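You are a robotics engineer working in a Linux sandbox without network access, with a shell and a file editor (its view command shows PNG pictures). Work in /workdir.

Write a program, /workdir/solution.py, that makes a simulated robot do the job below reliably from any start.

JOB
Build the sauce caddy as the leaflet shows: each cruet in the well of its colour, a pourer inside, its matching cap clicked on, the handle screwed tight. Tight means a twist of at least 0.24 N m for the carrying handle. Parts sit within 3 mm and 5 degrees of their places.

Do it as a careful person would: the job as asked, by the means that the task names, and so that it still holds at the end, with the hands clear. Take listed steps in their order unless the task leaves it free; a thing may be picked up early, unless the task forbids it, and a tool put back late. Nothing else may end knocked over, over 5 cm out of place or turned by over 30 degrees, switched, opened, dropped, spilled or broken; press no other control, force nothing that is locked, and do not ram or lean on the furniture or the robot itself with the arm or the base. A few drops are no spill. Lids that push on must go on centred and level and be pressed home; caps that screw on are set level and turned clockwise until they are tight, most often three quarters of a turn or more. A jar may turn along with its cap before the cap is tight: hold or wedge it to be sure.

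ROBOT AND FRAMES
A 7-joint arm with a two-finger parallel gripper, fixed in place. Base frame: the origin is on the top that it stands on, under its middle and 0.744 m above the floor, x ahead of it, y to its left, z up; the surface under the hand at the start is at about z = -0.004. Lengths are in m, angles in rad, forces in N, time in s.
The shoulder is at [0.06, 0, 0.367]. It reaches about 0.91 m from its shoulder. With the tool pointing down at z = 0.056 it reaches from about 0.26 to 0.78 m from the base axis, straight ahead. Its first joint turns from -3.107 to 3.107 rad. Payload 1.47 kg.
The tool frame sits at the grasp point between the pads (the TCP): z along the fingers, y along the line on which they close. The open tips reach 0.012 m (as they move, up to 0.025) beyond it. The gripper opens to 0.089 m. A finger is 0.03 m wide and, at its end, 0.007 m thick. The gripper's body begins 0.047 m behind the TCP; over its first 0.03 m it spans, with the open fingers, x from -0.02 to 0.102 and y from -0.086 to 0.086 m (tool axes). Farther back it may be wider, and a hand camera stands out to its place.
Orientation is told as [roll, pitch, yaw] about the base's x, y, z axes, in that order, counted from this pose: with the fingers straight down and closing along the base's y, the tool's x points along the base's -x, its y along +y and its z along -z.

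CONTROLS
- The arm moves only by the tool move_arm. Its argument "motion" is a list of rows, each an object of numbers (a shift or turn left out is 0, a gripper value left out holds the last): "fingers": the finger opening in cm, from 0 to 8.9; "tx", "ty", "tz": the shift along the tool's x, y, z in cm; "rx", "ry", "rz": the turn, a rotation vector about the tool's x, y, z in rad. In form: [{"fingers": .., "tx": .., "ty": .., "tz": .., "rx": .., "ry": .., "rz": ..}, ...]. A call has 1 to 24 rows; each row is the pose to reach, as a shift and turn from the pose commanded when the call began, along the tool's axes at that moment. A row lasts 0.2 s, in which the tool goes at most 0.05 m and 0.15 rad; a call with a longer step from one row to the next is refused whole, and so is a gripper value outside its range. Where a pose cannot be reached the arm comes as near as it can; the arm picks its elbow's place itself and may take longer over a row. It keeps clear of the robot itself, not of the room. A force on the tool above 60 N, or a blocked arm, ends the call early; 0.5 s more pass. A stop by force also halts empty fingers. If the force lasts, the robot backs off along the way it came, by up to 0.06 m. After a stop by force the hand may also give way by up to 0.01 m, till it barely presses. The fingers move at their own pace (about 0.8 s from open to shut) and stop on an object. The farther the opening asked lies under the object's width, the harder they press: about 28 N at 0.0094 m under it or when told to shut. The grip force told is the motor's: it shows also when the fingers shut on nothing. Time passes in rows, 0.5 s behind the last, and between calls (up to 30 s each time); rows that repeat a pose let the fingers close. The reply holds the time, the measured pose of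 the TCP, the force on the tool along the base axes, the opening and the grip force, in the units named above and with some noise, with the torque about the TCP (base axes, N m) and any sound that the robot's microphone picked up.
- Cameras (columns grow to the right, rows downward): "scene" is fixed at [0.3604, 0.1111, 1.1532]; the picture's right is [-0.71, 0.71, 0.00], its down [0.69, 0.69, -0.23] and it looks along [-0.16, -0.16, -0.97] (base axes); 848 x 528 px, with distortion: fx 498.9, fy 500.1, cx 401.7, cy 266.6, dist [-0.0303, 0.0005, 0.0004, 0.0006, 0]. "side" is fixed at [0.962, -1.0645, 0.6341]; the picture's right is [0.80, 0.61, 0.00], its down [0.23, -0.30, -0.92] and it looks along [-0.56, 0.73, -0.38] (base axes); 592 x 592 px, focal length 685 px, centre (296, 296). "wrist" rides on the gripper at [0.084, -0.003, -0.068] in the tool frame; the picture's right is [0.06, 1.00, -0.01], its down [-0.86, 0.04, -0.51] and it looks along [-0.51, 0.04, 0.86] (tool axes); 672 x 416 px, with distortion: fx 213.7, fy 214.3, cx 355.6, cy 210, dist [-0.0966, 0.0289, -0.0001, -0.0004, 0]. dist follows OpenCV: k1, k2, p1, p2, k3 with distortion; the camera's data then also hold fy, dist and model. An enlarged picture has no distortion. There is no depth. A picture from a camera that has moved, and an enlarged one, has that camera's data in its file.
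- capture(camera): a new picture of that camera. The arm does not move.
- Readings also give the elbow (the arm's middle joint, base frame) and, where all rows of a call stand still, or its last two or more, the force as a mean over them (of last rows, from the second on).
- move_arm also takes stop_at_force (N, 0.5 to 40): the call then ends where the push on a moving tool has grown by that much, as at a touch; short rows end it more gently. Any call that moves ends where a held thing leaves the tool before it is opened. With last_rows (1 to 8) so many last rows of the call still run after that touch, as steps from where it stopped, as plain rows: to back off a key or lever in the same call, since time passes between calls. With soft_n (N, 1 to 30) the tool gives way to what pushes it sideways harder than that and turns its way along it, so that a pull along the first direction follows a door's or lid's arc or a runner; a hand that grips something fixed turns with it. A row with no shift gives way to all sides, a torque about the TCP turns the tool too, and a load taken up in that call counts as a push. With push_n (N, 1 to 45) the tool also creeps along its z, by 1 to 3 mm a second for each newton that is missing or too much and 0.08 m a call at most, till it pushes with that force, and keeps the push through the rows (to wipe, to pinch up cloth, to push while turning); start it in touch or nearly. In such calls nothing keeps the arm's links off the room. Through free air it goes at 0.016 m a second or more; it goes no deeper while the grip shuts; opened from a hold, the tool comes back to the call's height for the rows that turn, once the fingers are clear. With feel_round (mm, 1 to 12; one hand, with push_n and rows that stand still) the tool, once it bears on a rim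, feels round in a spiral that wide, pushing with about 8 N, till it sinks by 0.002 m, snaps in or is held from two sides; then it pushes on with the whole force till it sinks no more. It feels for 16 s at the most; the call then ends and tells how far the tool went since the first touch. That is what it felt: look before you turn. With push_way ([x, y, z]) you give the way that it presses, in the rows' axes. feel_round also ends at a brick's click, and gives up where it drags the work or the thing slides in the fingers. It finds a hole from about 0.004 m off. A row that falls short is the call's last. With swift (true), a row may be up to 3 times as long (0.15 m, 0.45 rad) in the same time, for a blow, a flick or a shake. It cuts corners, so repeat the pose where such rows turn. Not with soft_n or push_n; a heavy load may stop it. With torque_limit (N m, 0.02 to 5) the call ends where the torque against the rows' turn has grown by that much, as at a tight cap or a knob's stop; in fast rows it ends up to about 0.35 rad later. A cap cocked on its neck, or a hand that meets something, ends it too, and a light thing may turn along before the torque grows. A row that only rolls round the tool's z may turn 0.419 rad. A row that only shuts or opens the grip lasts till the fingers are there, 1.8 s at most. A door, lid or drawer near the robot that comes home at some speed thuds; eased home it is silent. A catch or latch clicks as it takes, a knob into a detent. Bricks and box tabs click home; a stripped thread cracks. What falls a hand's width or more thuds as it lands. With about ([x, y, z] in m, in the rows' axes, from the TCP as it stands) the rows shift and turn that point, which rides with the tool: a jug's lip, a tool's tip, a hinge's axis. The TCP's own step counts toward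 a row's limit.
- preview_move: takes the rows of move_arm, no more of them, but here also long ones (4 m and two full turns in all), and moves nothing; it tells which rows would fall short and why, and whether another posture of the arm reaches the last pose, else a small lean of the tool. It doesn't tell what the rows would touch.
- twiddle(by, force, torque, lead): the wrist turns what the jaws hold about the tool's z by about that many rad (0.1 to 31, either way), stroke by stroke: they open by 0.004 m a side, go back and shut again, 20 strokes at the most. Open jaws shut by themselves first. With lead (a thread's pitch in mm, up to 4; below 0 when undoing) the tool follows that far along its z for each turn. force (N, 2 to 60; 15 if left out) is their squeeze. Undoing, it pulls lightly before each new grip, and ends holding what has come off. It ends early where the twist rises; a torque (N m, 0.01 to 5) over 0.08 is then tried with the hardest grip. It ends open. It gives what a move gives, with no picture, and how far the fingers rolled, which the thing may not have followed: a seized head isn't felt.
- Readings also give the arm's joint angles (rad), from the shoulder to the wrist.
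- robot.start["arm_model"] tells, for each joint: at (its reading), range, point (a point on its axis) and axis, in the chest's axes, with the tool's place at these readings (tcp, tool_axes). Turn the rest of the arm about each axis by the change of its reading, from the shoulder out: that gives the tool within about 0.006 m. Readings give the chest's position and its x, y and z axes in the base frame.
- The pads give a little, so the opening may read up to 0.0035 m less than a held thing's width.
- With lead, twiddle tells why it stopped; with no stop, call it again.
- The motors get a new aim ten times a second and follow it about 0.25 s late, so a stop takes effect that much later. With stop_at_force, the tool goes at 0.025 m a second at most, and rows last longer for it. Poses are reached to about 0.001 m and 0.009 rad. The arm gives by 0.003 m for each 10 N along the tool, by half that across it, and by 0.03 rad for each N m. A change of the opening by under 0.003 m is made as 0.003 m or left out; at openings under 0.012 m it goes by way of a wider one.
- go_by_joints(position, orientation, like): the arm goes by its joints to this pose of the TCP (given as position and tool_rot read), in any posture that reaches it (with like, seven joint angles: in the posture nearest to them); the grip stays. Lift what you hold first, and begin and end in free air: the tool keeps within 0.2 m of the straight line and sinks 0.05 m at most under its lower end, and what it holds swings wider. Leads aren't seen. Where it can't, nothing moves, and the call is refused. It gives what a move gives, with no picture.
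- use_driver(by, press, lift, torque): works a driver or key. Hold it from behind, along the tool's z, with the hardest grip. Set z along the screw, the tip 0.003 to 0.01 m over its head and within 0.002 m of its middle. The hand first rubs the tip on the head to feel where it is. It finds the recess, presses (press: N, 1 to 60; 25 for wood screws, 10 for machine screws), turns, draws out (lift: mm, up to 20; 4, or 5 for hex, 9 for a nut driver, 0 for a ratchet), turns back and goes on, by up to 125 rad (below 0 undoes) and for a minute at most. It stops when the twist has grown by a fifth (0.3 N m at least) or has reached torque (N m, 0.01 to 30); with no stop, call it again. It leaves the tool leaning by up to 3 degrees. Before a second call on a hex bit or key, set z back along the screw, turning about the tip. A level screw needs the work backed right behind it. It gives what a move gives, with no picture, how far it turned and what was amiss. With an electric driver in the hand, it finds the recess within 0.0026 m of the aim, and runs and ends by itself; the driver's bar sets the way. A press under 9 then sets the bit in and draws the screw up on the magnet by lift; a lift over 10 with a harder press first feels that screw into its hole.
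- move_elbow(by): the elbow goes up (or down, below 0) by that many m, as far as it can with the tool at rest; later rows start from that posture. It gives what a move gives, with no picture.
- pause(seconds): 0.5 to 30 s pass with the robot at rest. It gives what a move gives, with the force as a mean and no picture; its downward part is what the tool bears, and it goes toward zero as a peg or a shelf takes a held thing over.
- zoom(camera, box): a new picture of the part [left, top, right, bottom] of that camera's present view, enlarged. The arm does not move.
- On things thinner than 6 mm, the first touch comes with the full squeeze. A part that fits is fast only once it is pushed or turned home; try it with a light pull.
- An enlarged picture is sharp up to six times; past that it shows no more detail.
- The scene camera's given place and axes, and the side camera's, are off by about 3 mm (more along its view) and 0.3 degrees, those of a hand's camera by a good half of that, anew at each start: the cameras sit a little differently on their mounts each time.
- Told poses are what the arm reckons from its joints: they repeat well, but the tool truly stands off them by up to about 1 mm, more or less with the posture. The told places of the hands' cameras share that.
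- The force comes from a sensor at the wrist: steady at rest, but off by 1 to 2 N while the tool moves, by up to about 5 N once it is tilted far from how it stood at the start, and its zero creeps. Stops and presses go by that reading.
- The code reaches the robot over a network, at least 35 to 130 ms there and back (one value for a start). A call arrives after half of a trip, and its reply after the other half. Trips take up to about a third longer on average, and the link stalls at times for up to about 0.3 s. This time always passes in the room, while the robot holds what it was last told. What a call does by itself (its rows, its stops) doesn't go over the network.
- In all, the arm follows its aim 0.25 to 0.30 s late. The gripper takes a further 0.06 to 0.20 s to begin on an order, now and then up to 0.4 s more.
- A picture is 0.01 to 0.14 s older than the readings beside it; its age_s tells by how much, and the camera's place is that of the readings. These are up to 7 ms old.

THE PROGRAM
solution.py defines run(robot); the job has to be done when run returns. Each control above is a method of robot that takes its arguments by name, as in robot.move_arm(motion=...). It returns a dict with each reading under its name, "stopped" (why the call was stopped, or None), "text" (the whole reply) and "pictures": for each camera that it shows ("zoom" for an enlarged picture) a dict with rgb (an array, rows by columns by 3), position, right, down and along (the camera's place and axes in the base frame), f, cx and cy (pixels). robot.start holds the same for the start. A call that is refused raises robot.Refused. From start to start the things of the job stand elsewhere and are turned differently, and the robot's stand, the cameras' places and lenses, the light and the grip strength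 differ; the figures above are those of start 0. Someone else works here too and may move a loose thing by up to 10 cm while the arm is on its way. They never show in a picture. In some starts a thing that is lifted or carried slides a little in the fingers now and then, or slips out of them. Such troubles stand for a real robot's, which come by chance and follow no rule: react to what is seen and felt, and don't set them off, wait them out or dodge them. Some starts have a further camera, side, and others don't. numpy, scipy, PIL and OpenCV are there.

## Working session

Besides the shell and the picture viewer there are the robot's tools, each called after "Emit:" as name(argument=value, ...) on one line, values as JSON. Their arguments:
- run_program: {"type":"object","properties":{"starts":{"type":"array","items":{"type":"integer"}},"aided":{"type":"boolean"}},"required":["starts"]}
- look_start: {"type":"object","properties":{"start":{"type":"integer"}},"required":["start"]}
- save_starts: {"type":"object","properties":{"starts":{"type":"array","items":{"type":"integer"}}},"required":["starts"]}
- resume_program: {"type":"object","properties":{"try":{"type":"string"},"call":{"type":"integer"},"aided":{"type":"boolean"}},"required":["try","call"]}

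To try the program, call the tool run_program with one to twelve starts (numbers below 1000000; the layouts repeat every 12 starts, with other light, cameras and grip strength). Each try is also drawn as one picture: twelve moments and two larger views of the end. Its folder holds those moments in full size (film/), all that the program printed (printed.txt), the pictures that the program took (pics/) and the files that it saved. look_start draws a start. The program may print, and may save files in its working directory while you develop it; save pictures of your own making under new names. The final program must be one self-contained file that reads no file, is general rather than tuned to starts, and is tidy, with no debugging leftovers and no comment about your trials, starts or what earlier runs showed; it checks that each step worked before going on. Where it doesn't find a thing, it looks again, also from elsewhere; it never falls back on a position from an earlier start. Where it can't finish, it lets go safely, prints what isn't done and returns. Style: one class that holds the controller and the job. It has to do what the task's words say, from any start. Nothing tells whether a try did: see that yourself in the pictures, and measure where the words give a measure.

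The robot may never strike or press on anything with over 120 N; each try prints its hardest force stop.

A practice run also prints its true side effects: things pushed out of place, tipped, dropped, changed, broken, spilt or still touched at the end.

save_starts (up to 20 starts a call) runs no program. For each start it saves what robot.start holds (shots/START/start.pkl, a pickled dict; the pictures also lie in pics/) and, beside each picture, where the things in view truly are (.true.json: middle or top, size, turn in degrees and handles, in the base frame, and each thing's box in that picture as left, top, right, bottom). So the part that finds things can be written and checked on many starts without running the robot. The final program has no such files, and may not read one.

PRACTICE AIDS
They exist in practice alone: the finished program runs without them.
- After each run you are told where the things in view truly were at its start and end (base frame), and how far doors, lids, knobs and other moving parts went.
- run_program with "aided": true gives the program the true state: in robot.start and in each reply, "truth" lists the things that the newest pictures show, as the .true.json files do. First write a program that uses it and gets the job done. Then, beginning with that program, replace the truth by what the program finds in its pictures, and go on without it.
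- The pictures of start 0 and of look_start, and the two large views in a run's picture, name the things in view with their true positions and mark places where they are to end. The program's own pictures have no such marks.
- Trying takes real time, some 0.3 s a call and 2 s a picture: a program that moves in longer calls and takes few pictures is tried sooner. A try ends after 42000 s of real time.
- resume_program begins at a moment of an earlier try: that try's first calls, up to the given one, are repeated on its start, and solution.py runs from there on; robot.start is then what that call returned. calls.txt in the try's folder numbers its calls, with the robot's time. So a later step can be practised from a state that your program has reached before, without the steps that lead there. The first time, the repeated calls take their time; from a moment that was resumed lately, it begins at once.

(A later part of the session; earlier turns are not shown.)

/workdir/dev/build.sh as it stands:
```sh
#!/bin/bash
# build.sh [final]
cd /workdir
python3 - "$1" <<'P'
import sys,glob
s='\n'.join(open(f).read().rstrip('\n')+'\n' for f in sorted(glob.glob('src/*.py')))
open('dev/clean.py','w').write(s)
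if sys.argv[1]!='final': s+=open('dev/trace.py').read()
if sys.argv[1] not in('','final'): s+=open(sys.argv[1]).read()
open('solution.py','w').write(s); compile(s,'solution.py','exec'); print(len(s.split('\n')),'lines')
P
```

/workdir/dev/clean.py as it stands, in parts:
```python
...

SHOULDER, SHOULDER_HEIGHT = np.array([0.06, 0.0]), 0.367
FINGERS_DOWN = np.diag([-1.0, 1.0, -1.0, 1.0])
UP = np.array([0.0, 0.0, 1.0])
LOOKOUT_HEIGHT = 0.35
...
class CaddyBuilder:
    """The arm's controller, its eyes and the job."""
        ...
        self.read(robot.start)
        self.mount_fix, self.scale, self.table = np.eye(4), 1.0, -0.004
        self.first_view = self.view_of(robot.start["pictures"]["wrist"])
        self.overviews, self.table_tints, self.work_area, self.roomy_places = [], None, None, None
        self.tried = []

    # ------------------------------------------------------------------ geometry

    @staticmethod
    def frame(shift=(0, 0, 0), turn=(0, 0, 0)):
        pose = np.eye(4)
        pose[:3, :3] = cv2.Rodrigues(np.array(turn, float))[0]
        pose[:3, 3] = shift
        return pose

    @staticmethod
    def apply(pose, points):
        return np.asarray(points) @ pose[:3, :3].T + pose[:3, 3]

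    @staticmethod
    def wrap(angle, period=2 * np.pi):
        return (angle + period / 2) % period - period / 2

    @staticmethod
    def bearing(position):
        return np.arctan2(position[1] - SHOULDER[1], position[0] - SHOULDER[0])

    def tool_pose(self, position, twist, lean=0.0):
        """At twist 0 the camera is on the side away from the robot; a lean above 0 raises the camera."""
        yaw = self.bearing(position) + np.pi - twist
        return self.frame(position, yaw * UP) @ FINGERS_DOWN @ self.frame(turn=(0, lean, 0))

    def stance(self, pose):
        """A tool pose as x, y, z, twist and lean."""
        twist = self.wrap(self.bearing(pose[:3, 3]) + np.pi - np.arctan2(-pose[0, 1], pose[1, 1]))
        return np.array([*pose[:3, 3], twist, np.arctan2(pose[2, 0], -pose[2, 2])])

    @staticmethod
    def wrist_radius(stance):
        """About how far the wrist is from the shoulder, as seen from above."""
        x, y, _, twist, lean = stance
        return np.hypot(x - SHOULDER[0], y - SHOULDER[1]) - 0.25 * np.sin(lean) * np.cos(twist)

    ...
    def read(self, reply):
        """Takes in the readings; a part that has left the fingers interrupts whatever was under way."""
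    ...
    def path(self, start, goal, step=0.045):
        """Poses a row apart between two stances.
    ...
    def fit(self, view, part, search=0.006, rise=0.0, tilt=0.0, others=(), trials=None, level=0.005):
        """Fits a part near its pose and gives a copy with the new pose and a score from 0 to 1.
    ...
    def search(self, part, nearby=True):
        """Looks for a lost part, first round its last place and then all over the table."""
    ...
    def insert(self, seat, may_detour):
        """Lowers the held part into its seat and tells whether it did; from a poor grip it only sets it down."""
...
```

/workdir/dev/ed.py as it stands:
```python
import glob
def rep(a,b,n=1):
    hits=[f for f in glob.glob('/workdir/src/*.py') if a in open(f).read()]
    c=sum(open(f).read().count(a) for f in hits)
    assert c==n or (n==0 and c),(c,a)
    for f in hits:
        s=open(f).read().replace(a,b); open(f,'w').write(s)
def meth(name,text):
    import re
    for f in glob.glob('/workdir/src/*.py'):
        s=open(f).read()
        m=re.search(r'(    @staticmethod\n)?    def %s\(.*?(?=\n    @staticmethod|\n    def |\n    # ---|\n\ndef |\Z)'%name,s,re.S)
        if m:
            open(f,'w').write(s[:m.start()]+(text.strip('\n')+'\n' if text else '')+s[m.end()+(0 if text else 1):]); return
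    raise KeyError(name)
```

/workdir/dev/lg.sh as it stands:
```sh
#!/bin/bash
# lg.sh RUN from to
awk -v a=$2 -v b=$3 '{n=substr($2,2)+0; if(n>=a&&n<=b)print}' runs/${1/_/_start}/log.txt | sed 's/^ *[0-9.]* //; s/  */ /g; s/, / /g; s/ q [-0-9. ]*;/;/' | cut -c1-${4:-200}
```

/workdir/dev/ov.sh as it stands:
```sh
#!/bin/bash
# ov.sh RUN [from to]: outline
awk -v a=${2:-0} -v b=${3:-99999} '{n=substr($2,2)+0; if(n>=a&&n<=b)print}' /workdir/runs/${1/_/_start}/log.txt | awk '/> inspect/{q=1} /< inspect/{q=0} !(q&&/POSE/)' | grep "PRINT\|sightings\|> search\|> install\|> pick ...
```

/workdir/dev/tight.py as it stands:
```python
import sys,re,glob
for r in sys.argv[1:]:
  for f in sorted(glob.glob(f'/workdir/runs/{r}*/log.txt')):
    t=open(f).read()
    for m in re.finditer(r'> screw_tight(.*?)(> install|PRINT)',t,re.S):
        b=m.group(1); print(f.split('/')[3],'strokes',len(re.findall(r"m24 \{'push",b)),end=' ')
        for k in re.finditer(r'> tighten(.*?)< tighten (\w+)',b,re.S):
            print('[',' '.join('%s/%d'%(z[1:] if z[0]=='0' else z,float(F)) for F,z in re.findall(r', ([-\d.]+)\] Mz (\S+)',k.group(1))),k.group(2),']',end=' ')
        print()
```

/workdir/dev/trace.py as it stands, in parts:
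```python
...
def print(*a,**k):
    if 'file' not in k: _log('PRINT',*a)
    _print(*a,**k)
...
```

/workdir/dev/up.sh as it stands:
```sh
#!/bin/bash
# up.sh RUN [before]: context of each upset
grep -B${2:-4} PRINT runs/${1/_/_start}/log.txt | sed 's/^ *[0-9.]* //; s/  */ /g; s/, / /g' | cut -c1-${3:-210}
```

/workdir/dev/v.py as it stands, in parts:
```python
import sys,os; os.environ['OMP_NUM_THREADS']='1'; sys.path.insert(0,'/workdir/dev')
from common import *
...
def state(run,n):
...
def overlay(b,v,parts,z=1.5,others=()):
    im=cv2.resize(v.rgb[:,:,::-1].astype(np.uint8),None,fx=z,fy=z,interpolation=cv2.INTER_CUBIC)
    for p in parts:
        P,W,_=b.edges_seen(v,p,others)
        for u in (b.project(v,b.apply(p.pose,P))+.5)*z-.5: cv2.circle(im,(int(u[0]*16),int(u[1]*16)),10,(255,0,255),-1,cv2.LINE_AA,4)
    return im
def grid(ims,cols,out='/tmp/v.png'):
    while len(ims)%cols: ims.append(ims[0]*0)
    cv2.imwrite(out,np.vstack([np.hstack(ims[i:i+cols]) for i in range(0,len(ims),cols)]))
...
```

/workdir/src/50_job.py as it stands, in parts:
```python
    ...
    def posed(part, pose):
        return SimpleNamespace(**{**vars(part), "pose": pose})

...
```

View /workdir/runs/019_start137/film.png

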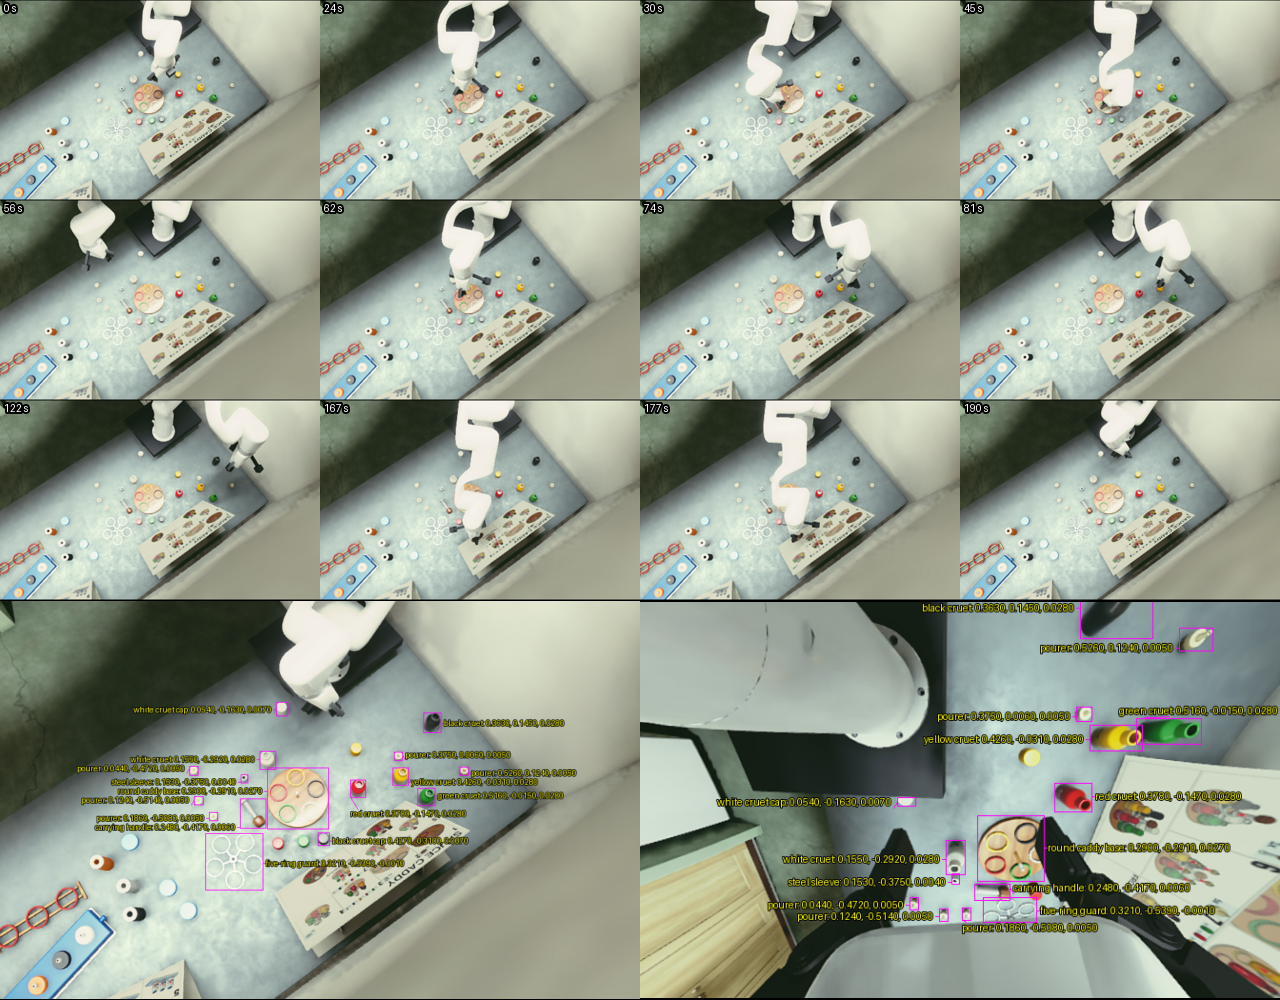

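```bash
cd /workdir && cat > dev/sway.py <<'E'
import re,glob,sys,numpy as np
sys.path.insert(0,'/workdir/dev')
exec(open('/workdir/dev/clean.py').read())
b=CaddyBuilder.__new__(CaddyBuilder)
for r in sys.argv[1:]:
  for f in sorted(glob.glob(f'/workdir/runs/{r}*/log.txt')):
    ctx='';out=[];err=[]
    for l in open(f):
        m=re.search(r'> (install \w+|measure_base|find_parts|search|inspect|set_down|screw_tight)',l)
        if m: ctx=m.group(1).split()[-1]
        m=re.search(r'(#\d+) .*?P(\[.*?\]).* q ([-\d. ]+) ;',l)
        if m:
            q=list(map(float,m.group(3).split())); s=eval(m.group(2))
            mod=b.sway(b.tool_pose(s[:3],*s[3:])[None])[0] if hasattr(b,'sway') else 0
            out.append((-.293*np.sin(q[1]),m.group(1),ctx,np.hypot(s[0]-.06,s[1]),s[2],q[2],mod))
            if q[1]<-.3: err.append(out[-1][0]-mod)
    out.sort(reverse=True); seen=set(); print(f.split('/')[3],'err %.3f..%.3f'%(min(err),max(err)),end=' ')
    for o in out:
        if o[2] not in seen and len(seen)<3: seen.add(o[2]); print('| %.2f %s %s r%.2f z%.2f q3 %.1f mod %.2f'%o,end=' ')
    print()
E
cat > /tmp/e4.py <<'E'
import sys; sys.path.insert(0,'/workdir/dev')
from ed import *
meth('strain','''
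    @staticmethod
    def forearm_ends(poses):
        """For each tool pose, where the forearm ends, as seen from the shoulder."""
        axes = poses[:, :3, 2]
        wrists = poses[:, :3, 3] - 0.247 * axes - [*SHOULDER, SHOULDER_HEIGHT]
        to_elbow = UPPER_ARM * UP - wrists
        offsets = to_elbow - axes * (to_elbow * axes).sum(1, keepdims=True)
        return wrists + 0.076 * offsets / np.linalg.norm(offsets, axis=1, keepdims=True)

    def sway(self, poses):
        """For each tool pose, about how far the upper arm leans back behind the shoulder, where nothing is seen."""
        ends = self.forearm_ends(np.array(poses))
        reach = np.linalg.norm(ends, axis=1)
        spread = np.arccos(np.clip((UPPER_ARM ** 2 + reach ** 2 - FOREARM ** 2) / (2 * UPPER_ARM * reach), -1, 1))
        return -UPPER_ARM * np.cos(np.minimum(np.arcsin(ends[:, 2] / reach) + spread + 0.177, np.pi))

    def strain(self, poses):
        """For each tool pose, how much the arm has to fold up, stretch or twist."""
        stances = np.array([self.stance(pose) for pose in poses]).T
        twist, lean = stances[3:]
        reach = np.linalg.norm(self.forearm_ends(poses), axis=1)
        outward = np.sin(lean) * np.cos(twist) - self.wrist_radius(stances)
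        folded, stretched, twisted = np.maximum(0.2 - reach, 0), np.maximum(reach - 0.6, 0), abs(twist) - 2.4
        return (60 * folded + 100 * np.maximum(folded - 0.03, 0) + 60 * stretched + 15 * np.maximum(outward, 0)
                + 4 * abs(lean) + 0.05 * abs(twist) + np.where(twisted > 0.5, np.inf, 2 * np.maximum(twisted, 0)))
''')
rep('''SHOULDER, SHOULDER_HEIGHT = np.array([0.06, 0.0]), 0.367
''','''SHOULDER, SHOULDER_HEIGHT = np.array([0.06, 0.0]), 0.367
UPPER_ARM, FOREARM = 0.298, 0.351
''')
E
python3 /tmp/e4.py; dev/build.sh; python3 dev/sway.py 019 018
```

```text
1530 lines
019_start135 err -0.005..0.041 | 0.17 #495 pourer r0.25 z0.19 q3 -0.1 mod 0.16 | 0.14 #685 cap r0.27 z0.18 q3 0.1 mod 0.13 | 0.14 #4 measure_base r0.33 z0.35 q3 0.2 mod 0.14 
019_start136 err -0.001..0.021 | 0.21 #343 pourer r0.22 z0.20 q3 0.3 mod 0.20 | 0.14 #91 cruet r0.15 z0.17 q3 -0.0 mod 0.14 | 0.14 #4 measure_base r0.33 z0.35 q3 0.1 mod 0.14 
019_start137 err -0.012..0.023 | 0.25 #89 inspect r0.13 z0.19 q3 0.4 mod 0.24 | 0.14 #4 measure_base r0.33 z0.35 q3 -0.0 mod 0.14 | 0.14 #3  r0.33 z0.35 q3 -0.0 mod 0.14 
019_start138 err -0.003..0.025 | 0.17 #68 search r0.31 z0.33 q3 0.1 mod 0.16 | 0.14 #577 pourer r0.22 z0.19 q3 0.2 mod 0.14 | 0.14 #4 measure_base r0.33 z0.35 q3 0.1 mod 0.14 
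019_start139 err -0.008..0.015 | 0.17 #496 pourer r0.24 z0.19 q3 -0.1 mod 0.16 | 0.14 #91 cruet r0.16 z0.17 q3 0.2 mod 0.13 | 0.14 #4 measure_base r0.33 z0.35 q3 -0.0 mod 0.14 
019_start140 err -0.007..0.038 | 0.14 #8 measure_base r0.37 z0.33 q3 -0.7 mod 0.10 | 0.14 #457 pourer r0.22 z0.19 q3 0.0 mod 0.14 | 0.14 #4  r0.33 z0.35 q3 -0.1 mod 0.14 
019_start141 err -0.014..0.075 | 0.19 #28 measure_base r0.28 z0.32 q3 0.0 mod 0.19 | 0.19 #1  r0.36 z0.35 q3 -0.9 mod 0.11 | 0.17 #319 search r0.35 z0.33 q3 0.7 mod 0.12 
019_start142 err -0.014..0.033 | 0.17 #8 measure_base r0.30 z0.31 q3 -0.1 mod 0.17 | 0.17 #514 cap r0.29 z0.21 q3 0.7 mod 0.13 | 0.17 #437 pourer r0.19 z0.17 q3 -0.1 mod 0.16 
019_start143 err -0.008..0.118 | 0.21 #1  r0.38 z0.35 q3 1.0 mod 0.09 | 0.14 #7 measure_base r0.33 z0.35 q3 0.0 mod 0.14 | 0.11 #489 cap r0.29 z0.20 q3 0.1 mod 0.12 
019_start144 err -0.010..0.098 | 0.23 #590 cap r0.22 z0.24 q3 -0.2 mod 0.22 | 0.23 #32 measure_base r0.24 z0.32 q3 -0.2 mod 0.22 | 0.19 #445 pourer r0.24 z0.23 q3 0.6 mod 0.16 
018_start121 err -0.009..0.022 | 0.14 #9 measure_base r0.32 z0.32 q3 -0.1 mod 0.15 | 0.14 #58 find_parts r0.29 z0.23 q3 -0.1 mod 0.14 | 0.14 #3  r0.33 z0.35 q3 -0.2 mod 0.14 
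018_start125 err -0.012..0.021 | 0.17 #553 search r0.31 z0.29 q3 -0.4 mod 0.15 | 0.14 #4 measure_base r0.33 z0.35 q3 0.0 mod 0.14 | 0.14 #3  r0.33 z0.35 q3 0.0 mod 0.14 
018_start128 err -0.012..0.050 | 0.21 #265 inspect r0.25 z0.24 q3 -0.7 mod 0.17 | 0.14 #7 measure_base r0.37 z0.31 q3 -0.8 mod 0.09 | 0.14 #381 search r0.31 z0.24 q3 -0.4 mod 0.12 
018_start130 err -0.011..0.056 | 0.17 #9 measure_base r0.30 z0.31 q3 -0.1 mod 0.16 | 0.17 #439 inspect r0.27 z0.21 q3 -0.1 mod 0.15 | 0.14 #81 search r0.31 z0.24 q3 -0.4 mod 0.12 
```

```bash
cd /workdir && dev/st.sh 019; python3 dev/v.py 019_141:72,72r,71r,70r
```

```text
FELT cap 3 med 0.74 min -0.22 019_143#499 max 1.60 019_139#681
FELT guard 1 med -0.03 min -0.03 019_141#249 max -0.03 019_141#249
SHORT cap 44 med 1.29 min -1.58 019_144#553 max 6.84 019_142#593
SHORT cruet 46 med -0.05 min -1.29 019_140#171 max 5.59 019_144#162
SHORT guard 11 med -0.25 min -1.15 019_140#219 max 30.67 019_141#248
SHORT handle 9 med 7.65 min 4.26 019_140#248 max 13.55 019_143#270
SHORT pourer 40 med 3.06 min 0.00 019_140#465 max 4.59 019_139#462
SHORT sleeve 9 med -0.16 min -2.38 019_141#80 max 0.57 019_143#75
confirm base 311 med 0.57 min 0.23 019_140:82
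confirm cap 80 med 0.86 min 0.65 019_139:153
confirm cruet 92 med 0.75 min 0.54 019_136:50
confirm guard 20 med 0.93 min 0.90 019_136:65
confirm handle 31 med 0.68 min 0.33 019_139:71
confirm pourer 80 med 0.88 min 0.75 019_139:104
confirm sleeve 18 med 0.90 min 0.80 019_136:23
cost  359 med 2.60 max 34.40 019_135#318
elbow y (wall)  2449 med -0.02 max 0.25 019_137#89
held cap 80 med 0.68 min 0.45 019_144:125
held cruet 90 med 0.67 min 0.46 019_141:47
held guard 18 med 0.82 min 0.29 019_139:68
held handle 22 med 0.64 min 0.54 019_140:73
held pourer 80 med 0.67 min 0.44 019_136:111
held sleeve 18 med 0.81 min 0.66 019_136:24
seat dz cap 40 med 0.01 min -0.93 019_136#627 max 1.07 019_138#737
seat dz cruet 45 med -0.62 min -1.51 019_140#175 max 0.75 019_144#216
seat dz guard 9 med -0.57 min -2.07 019_140#223 max 0.12 019_141#253
seat dz handle 8 med 6.47 min 3.46 019_138#406 max 7.64 019_144#270
seat dz pourer 40 med 0.07 min -1.24 019_136#459 max 1.15 019_138#486
seat dz sleeve 9 med -0.75 min -1.86 019_141#84 max 0.16 019_135#79
seat score cap 40 med 0.80 min 0.64 019_144#673
seat score cruet 45 med 0.79 min 0.64 019_140#175
seat score guard 9 med 0.88 min 0.35 019_141#253
seat score handle 8 med 0.66 min 0.58 019_138#406
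seat score pourer 40 med 0.86 min 0.73 019_136#459
seat score sleeve 9 med 0.85 min 0.79 019_136#78
seat tilt cap 40 med 0.01 max 0.03 019_142#659
seat tilt cruet 45 med 0.00 max 0.01 019_144#216
seat tilt guard 9 med 0.00 max 0.00 019_141#253
seat tilt handle 8 med 0.01 max 0.01 019_143#276
seat tilt pourer 40 med 0.01 max 0.02 019_144#457
seat tilt sleeve 9 med 0.01 max 0.01 019_138#133
snapF  40 med 19.40 min -0.90 019_135#587 max 39.00 019_142#619
```

View /tmp/v.png

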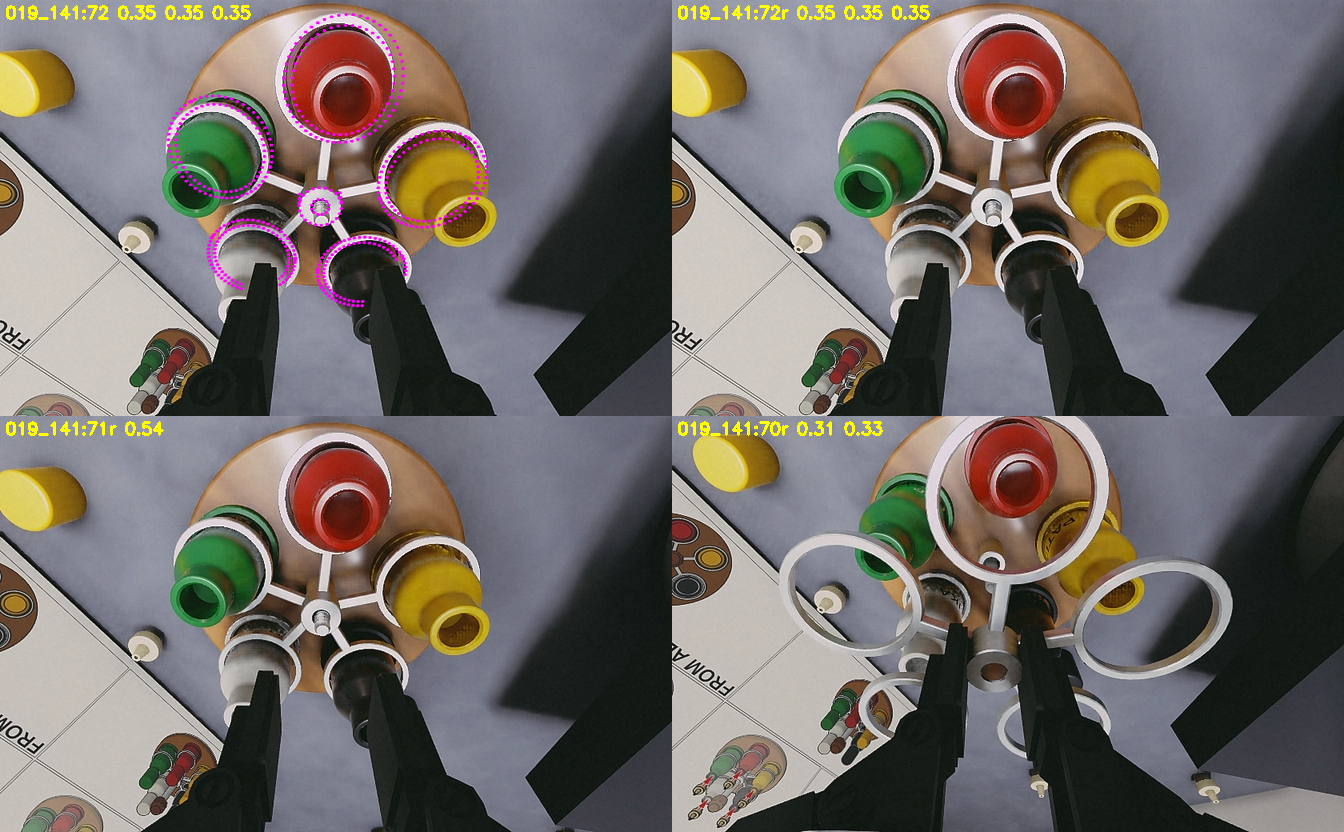

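```bash
cd /workdir && dev/lg.sh 019_141 232 249 170; cat > /tmp/s4.py <<'E'
import sys,time; sys.path.insert(0,'/workdir/dev')
from v import *
ims=[]
for run,n in(('019_141',70),('019_139',68)):
    b,v=state(run,n); part=b.held
    pad=b.apply(b.grip,.012*b.scale*UP); R=[]
    for sw in np.arange(-.6,.61,.06):
      for sp in np.arange(-.12,.121,.04):
        g=b.frame(pad,(0,sw,0))@b.frame(-pad)@b.grip@b.frame(turn=sp*UP)
        tr=np.array([b.tool@b.frame((x,0,z))@g for z in np.arange(-.002,.016,.001) for x in np.arange(-.006,.0061,.001)])
        f=b.fit(v,b.posed(part,b.tool@g),.002,rise=.002,tilt=.03,trials=tr,level=.002); R.append((f.score,f))
    f=max(R,key=lambda r:r[0])[1]; g=np.linalg.inv(b.tool)@f.pose
    print(run,f.score,(g-b.grip)[:3,3]*1e3,cv2.Rodrigues(g[:3,:3]@b.grip[:3,:3].T)[0].ravel()); ims+=[overlay(b,v,[part],1),overlay(b,v,[f],1)]
grid(ims,2)
E
python3 /tmp/s4.py
```

```text
#232 confirm view66 guard 0.95 shown 0.96 d [-2.3 -0.1 -0.5] yaw -0.000
#233 . m4 {'stop_at_force': 8} P[0.531 -0.047 0.053 0.005 -0.004] g41.3 F [-0.7 0.0 -0.2] Mz 0.00; 
#234 confirm view67 guard 0.92 shown 0.81 d [-0.0 -0.1 0.2] yaw 0.000
#235 . m3 {'stop_at_force': 8} P[0.532 -0.047 0.029 -0.003 0.0] g41.3 F [-0.4 0.0 0.1] Mz 0.00; 
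#236 . m1 P[0.531 -0.047 0.029 -0.003 0.0] g21.5 F [-0.6 -0.1 0.1] Mz -0.01; 
#237 . m3 P[0.531 -0.047 0.049 -0.003 0.0] g21.5 F [-0.7 0.0 -1.5] Mz 0.00; 
#238 . m2 P[0.531 -0.047 0.089 -0.003 0.002] g21.5 F [-0.6 0.3 -1.6] Mz 0.01; 
#239 fit view68 guard held 0.31 shown 0.73 d [-0.3 0.1 0.6] rot [-0.002 0.001 0.006]
#239 fit view68 guard held 0.30 shown 0.73 d [0.2 -0.1 1.3] rot [-0.0 -0.026 0.005]
#239 > insert P[0.0 0.0 0.047 0.0 3.142] True
#240 POSE P[0.311 0.125 0.076 1.803 -0.0] cost 2.583 2.583
#241 . m3 P[0.531 -0.046 0.15 -0.002 0.002] g21.5 F [-0.4 0.2 -1.7] Mz 0.00; 
#242 . m18 P[0.311 0.125 0.155 1.801 0.009] g21.5 F [-0.5 -0.2 -1.6] Mz 0.00; 
#243 confirm view69 base 0.48 shown 0.44 d [0.1 -0.4 -0.0] yaw 0.003
#244 fit view70 guard held 0.31 shown 0.73 d [0.1 0.2 0.5] rot [-0.002 0.001 -0.001]
#244 fit view70 guard held 0.33 shown 0.73 d [0.0 0.0 1.1] rot [-0.003 -0.003 0.003]
#245 . m1 P[0.311 0.124 0.148 1.8 -0.003] g21.5 F [-0.7 0.1 -1.4] Mz -0.01; 
#246 . m2 {'stop_at_force': 6} P[0.311 0.125 0.112 1.8 0.002] g21.5 F [-0.7 -0.2 -1.4] Mz 0.00; 
#247 . m15 {'stop_at_force': 5} P[0.311 0.124 0.106 1.798 0.002] g21.5 F [-0.8 -1.4 -0.5] Mz 0.00; STOP stopped in row 4: the force
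#247 SHORT guard [-0.1529 -0.3489 30.4666]
#248 . m13 {'stop_at_force': 8} P[0.311 0.124 0.106 1.8 0.002] g21.5 F [-0.8 -0.8 -0.9] Mz 0.00; STOP stopped in row 3: the force
#248 SHORT guard [-0.2529 0.1511 30.6666]
#249 . m3 {'push_n': 10 'feel_round': 4 'push_way': [-0.001999998666666933 0.002999989500013025 0.9999935000130414]} P[0.311 0.123 0.076 1.82 0.002] g21.5 F [-1.1 0.1 0.5
#249 FELT guard [0.3471 -1.2489 -0.0334]
#249 < insert True
019_141 0.8345098163091056 [-1.365 -0.478  0.165] [ 0.    -0.002 -0.077]
019_139 0.8093376325557279 [-0.079 -0.377 -0.595] [0.002 0.001 0.119]
```

View /tmp/v.png

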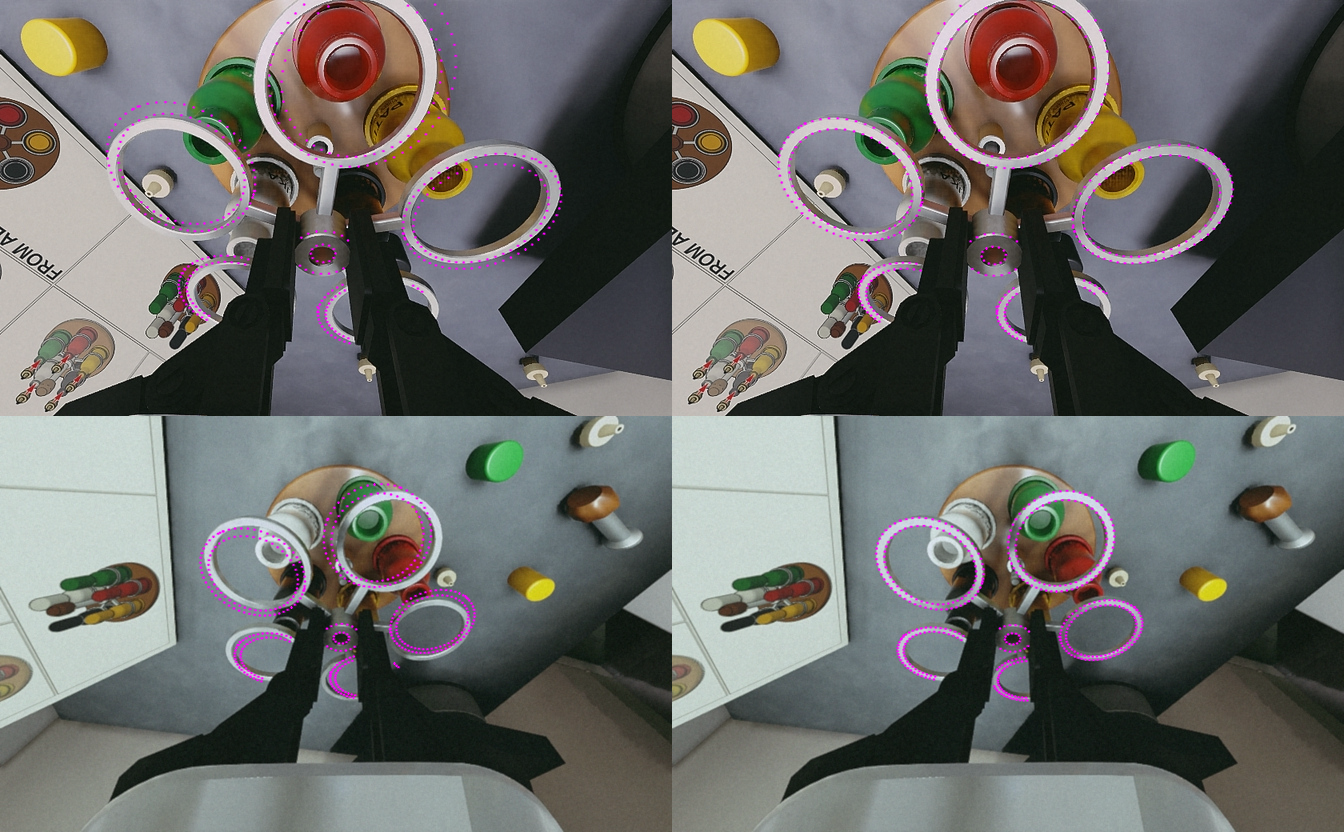

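```bash
cd /workdir && python3 dev/tight.py 019 | cut -c1-1500; dev/up.sh 019_135 3 200
```

```text
019_start135 strokes 11 [ .03/4 -0.01/10 .12/10 .16/9 .18/10 .22/10 .24/9 .31/10 .35/10 .37/8 .24/14 .44/13 True ] 
019_start136 strokes 15 [ -0.03/4 -0.02/9 .11/9 .18/9 .17/9 .26/9 .30/9 .33/9 .31/9 .43/8 .26/14 .38/14 True ] 
019_start138 strokes 12 [ -0.03/5 -0.03/10 .10/10 .14/9 .19/9 .17/9 .20/9 .32/9 .29/9 .38/9 .44/9 True ] 
019_start139 strokes 13 [ -0.06/5 -0.11/9 .20/9 .22/9 .25/9 .22/9 .21/8 .12/12 .16/11 .13/10 .11/10 .09/10 .05/7 -0.04/13 .00/12 .06/12 False ] [ -0.09/5 -0.06/10 -0.07/13 -0.03/16 -0.02/17 -0.01/16 -0.01/17 .12/15 .08/16 .05/16 .05/16 .18/15 .11/16 .11/16 .11/16 .25/14 .12/16 .14/16 .14/16 .28/14 .17/15 .14/15 .11/11 .18/2 .12/5 .13/6 .14/5 .28/4 .21/11 .22/15 .12/17 -0.03/11 .32/11 .32/18 .23/24 .38/24 .40/21 True ] 
019_start140 strokes 12 [ .00/5 .03/11 .09/11 .09/11 .09/11 .10/12 .10/12 .11/12 .12/12 .10/13 .11/12 .11/13 .11/14 .14/14 .15/14 .14/14 .13/14 .15/15 .16/15 .15/15 .15/15 .16/15 .17/16 .17/16 .17/16 .18/16 .16/16 .13/16 .09/8 .09/14 .09/14 False ] [ -0.04/5 .00/11 .02/14 .07/19 .05/24 .13/23 .15/24 .08/20 .15/19 .09/23 .18/23 .19/23 .18/22 .21/22 .24/20 .23/20 .27/17 .13/22 .16/21 .14/20 .16/19 .03/22 .08/21 .00/21 .06/20 .17/16 .00/23 .09/20 .25/19 .08/23 .24/22 .25/20 .31/19 .17/24 .32/22 .36/22 .39/20 .38/20 True ] 
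019_start142 strokes 14 [ -0.02/5 -0.03/11 .14/11 .17/10 .16/10 .21/11 .26/10 .24/10 .29/10 .25/10 .36/10 .34/10 .38/10 .47/7 True ] 
019_start143 strokes 16 [ -0.09/5 -0.06/9 .15/9 .16/9 .19/9 .23/9 .27/9 .27/9 .35/9 .39/9 .35/9 .39/9 True ] 
019_start144 strokes 12 [ -0.11/9 .16/6 .04/13 .18/12 .15/12 .17/9 .15/9 .12/9 .10/9 .04/6 -0.03/11 .03/11 .12/11 .19/10 .24/9 .23/8 .16/14 .26/13 .27/14 .33/11 .37/11 .38/11 True ] 
#83 . m8 P[0.444 -0.069 0.152 -2.258 0.0] g63.2 F [0.1 -0.3 0.1] Mz 0.01 q -0.5 0.1 0.3 2.5 -0.0 0.5 -2.2 ; 
#84 . go_by_joints P[0.444 -0.069 0.152 -2.254 0.0] g63.2 F [0.3 -0.2 0.4] Mz 0.00 q -0.2 0.1 0.1 2.5 -0.0 0.5 -2.3 ; 
#85 confirm view29 cruet 0.11 shown 1.00 d [1.1 -11.0 -0.1] yaw 0.000
#85 PRINT Trying again: the cruet is not where it was.
--
#259 . m8 {'stop_at_force': 12} P[0.444 -0.28 0.137 -1.731 -0.451] g52.5 F [0.0 -0.3 -0.1] Mz -0.01 q -0.4 0.4 -0.1 2.2 -0.7 0.7 -1.0 ; 
#260 . m1 {'stop_at_force': 12} P[0.443 -0.277 0.119 -1.737 -0.441] g52.5 F [-0.2 -0.7 0.3] Mz 0.00 q -0.4 0.4 -0.1 2.2 -0.7 0.7 -1.0 ; 
#261 confirm view80 handle 0.39 shown 1.00 d [3.1 -3.5 -0.3] yaw 0.004
#261 PRINT Trying again: the handle is not where it was.
--
#296 confirm view90 handle 0.59 shown 1.00 d [0.2 0.1 -0.2] yaw -0.000
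#297 . m4 {'stop_at_force': 8} P[0.424 -0.316 0.034 -1.877 -0.44] g52.7 F [-0.1 -0.8 0.1] Mz 0.00 q -0.4 0.6 -0.2 2.2 -0.9 0.4 -0.9 ; STOP stopped in row 4: the force
#298 . m3 P[0.424 -0.316 0.035 -1.875 -0.436] g52.7 F [-2.5 -0.6 1.8] Mz -0.01 q -0.4 0.6 -0.2 2.2 -0.9 0.4 -0.9 ; 
#298 PRINT Trying again: the hand did not get where it was sent.
--
#305 confirm view92 handle 0.59 shown 1.00 d [0.1 0.2 -0.3] yaw 0.000
#306 . m5 {'stop_at_force': 8} P[0.424 -0.316 0.035 -1.874 -0.447] g52.7 F [-1.1 -0.5 0.3] Mz 0.00 q -0.4 0.6 -0.2 2.2 -0.9 0.4 -0.9 ; STOP stopped in row 5: the force
#307 . m3 P[0.424 -0.316 0.035 -1.874 -0.445] g52.7 F [-1.1 -0.6 0.2] Mz 0.00 q -0.4 0.6 -0.2 2.2 -0.9 0.4 -0.9 ; 
#307 PRINT Trying again: the hand did not get where it was sent.
--
#314 confirm view94 handle 0.58 shown 1.00 d [-0.1 0.1 -0.1] yaw -0.001
#315 . m5 {'stop_at_force': 8} P[0.424 -0.314 0.035 -1.871 -0.452] g52.7 F [-0.4 -0.4 0.7] Mz 0.00 q -0.4 0.6 -0.2 2.2 -0.9 0.4 -0.9 ; STOP stopped in row 5: the force
#316 . m3 P[0.424 -0.314 0.035 -1.871 -0.452] g52.7 F [0.0 -0.6 0.4] Mz -0.01 q -0.4 0.6 -0.2 2.2 -0.9 0.4 -0.9 ; 
#316 PRINT Trying again: the hand did not get where it was sent.
--
#696 fit view180 cap 0.88 shown 1.00 d [0.7 -0.4 0.6] rot [0.012 -0.009 0.0]
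#696 fit view180 cap 0.88 shown 1.00 d [0.7 -0.4 0.6] rot [0.012 -0.009 -0.0]
#696 SEATED cap 0.879 [0.6618 -0.3525 0.6324] 0.0153
#696 PRINT The caddy is built.
```

```bash
cd /workdir && for r in 135 139 142; do grep -n "handle" runs/019_start$r/log.txt | grep -v "fit view" | sed 's/^[0-9]*: *[0-9.]* //; s/  */ /g; s/, / /g' | cut -c1-190 | head -14; echo; done
```

```text
#52 sightings handle 0.51/712[404 -356]t87y63 0.42/82[887 -626]t87y-21
#257 > install handle None
#257 > pick handle/None@[382.7 -398.8 13.7] ax[0.45 0.89 0.04] P[0.0 0.0 0.064 0.0 3.142]
#261 confirm view80 handle 0.39 shown 1.00 d [3.1 -3.5 -0.3] yaw 0.004
#261 PRINT Trying again: the handle is not where it was.
#262 > search handle/None@[382.7 -398.8 13.7] ax[0.45 0.89 0.04]
#275 sightings handle 0.68/783[406 -358]t87y66 0.35/781[395 -382]t87y-115
#275 > inspect handle/None@[382.7 -398.8 13.7] ax[0.45 0.89 0.04] [0.4058 -0.3577 0.0158]
#291 sightings handle 0.67/1336[406 -357]t87y66
#291 > pick handle/None@[386.6 -401.4 13.7] ax[0.4 0.92 0.04] P[0.0 0.0 0.064 0.0 3.142]
#294 confirm view89 handle 0.68 shown 1.00 d [-0.3 -0.0 -0.1] yaw -0.002
#296 confirm view90 handle 0.59 shown 1.00 d [0.2 0.1 -0.2] yaw -0.000
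#299 > pick handle/None@[386.6 -401.3 13.4] ax[0.4 0.91 0.05] P[0.0 0.0 0.064 0.0 3.142]
#303 confirm view91 handle 0.68 shown 1.00 d [-0.1 -0.0 0.4] yaw 0.000

#53 sightings handle 0.55/764[53 -431]t87y-11
#234 > install handle None
#234 > pick handle/None@[9.1 -422.0 10.3] ax[0.98 -0.2 0.04] P[0.0 0.0 0.06 0.0 3.142]
#238 confirm view71 handle 0.33 shown 1.00 d [-0.4 -1.2 0.3] yaw 0.020
#238 PRINT Trying again: the handle is not where it was.
#239 > search handle/None@[9.1 -422.0 10.3] ax[0.98 -0.2 0.04]
#251 sightings handle 0.58/666[53 -433]t87y-7
#251 > inspect handle/None@[9.1 -422.0 10.3] ax[0.98 -0.2 0.04] [0.0529 -0.4331 0.0122]
#265 sightings handle 0.64/1139[52 -433]t87y-8
#265 > pick handle/None@[7.6 -426.9 10.3] ax[0.99 -0.14 0.04] P[0.0 0.0 0.06 0.0 3.142]
#270 confirm view80 handle 0.71 shown 1.00 d [-0.2 -0.3 -0.2] yaw 0.004
#272 confirm view81 handle 0.70 shown 1.00 d [0.6 -0.0 -1.8] yaw -0.000
#289 > inspect handle/None@[354.4 22.2 10.3] ax[0.3 -0.95 0.04] [0.3681 -0.0209 0.0122]
#305 sightings handle 0.59/1172[364 -22]t87y-72

#56 sightings handle 0.51/926[198 -321]t87y-142 0.38/107[704 -493]t87y-49
#232 > install handle None
#232 > pick handle/None@[231.6 -295.6 8.9] ax[-0.8 -0.6 0.04] P[0.0 0.0 0.056 0.0 3.142]
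#237 confirm view71 handle 0.36 shown 1.00 d [-0.1 -0.3 0.8] yaw 0.009
#237 PRINT Trying again: the handle is not where it was.
#238 > search handle/None@[231.6 -295.6 8.9] ax[-0.8 -0.6 0.04]
#252 sightings handle 0.47/729[197 -321]t87y-142
#252 > inspect handle/None@[231.6 -295.6 8.9] ax[-0.8 -0.6 0.04] [0.1974 -0.3213 0.0107]
#266 sightings handle 0.66/1197[197 -320]t87y-139
#266 > pick handle/None@[228.5 -292.5 8.9] ax[-0.75 -0.66 0.04] P[0.0 0.0 0.056 0.0 3.142]
#271 confirm view80 handle 0.74 shown 1.00 d [-0.9 -1.1 0.9] yaw -0.005
#273 confirm view81 handle 0.68 shown 1.00 d [0.2 -0.1 -0.4] yaw -0.001
#292 SHORT handle [-1.3233 1.0924 7.4887]
#297 SEATED handle 0.6573 [-0.9471 -0.0484 5.0645] 0.0066
```

```bash
cd /workdir && dev/ov.sh 019_135 255 370 150; python3 dev/v.py 019_135:81r,83r,89,90
```

```text
#257 > install handle None
#257 > pick handle/None@[382.7 -398.8 13.7] ax[0.45 0.89 0.04] P[0.0 0.0 0.064 0.0 3.142]
#258 POSE P[0.424 -0.317 0.03 -1.823 -0.45] cost 15.374 15.374
#261 PRINT Trying again: the handle is not where it was.
#262 > search handle/None@[382.7 -398.8 13.7] ax[0.45 0.89 0.04]
#275 sightings handle 0.68/783[406 -358]t87y66 0.35/781[395 -382]t87y-115
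#291 sightings handle 0.67/1336[406 -357]t87y66
#291 < inspect True
#291 > pick handle/None@[386.6 -401.4 13.7] ax[0.4 0.92 0.04] P[0.0 0.0 0.064 0.0 3.142]
#292 POSE P[0.423 -0.317 0.03 -1.878 -0.45] cost 16.6185 16.6185
#298 PRINT Trying again: the hand did not get where it was sent.
#299 > pick handle/None@[386.6 -401.3 13.4] ax[0.4 0.91 0.05] P[0.0 0.0 0.064 0.0 3.142]
#300 POSE P[0.423 -0.318 0.029 -1.876 -0.45] cost 22.7535 22.7535
#307 PRINT Trying again: the hand did not get where it was sent.
#308 > pick handle/None@[386.6 -401.1 13.4] ax[0.4 0.91 0.05] P[0.0 0.0 0.064 0.0 3.142]
#309 POSE P[0.423 -0.318 0.029 -1.876 -0.45] cost 28.691 28.691
#316 PRINT Trying again: the hand did not get where it was sent.
#317 > pick handle/None@[386.5 -401.2 13.5] ax[0.4 0.91 0.05] P[0.0 0.0 0.064 0.0 3.142]
#318 POSE P[0.419 -0.328 0.029 1.243 -0.45] cost 34.3968 34.3968
#330 POSE None cost inf None
#330 > set_down P[0.0 0.0 0.064 0.0 3.142]
#331 POSE P[0.377 -0.051 0.029 -2.029 -0.448] cost 8.8972 8.8972
#360 sightings handle 0.65/1277[364 -22]t87y-73 0.31/1341[356 3]t87y108
#360 < inspect True
#360 > pick handle/None@[350.3 23.6 13.7] ax[0.29 -0.96 0.04] P[0.0 0.0 0.064 0.0 3.142]
#361 POSE P[0.376 -0.062 0.029 1.082 -0.35] cost 6.2543 6.2543
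```

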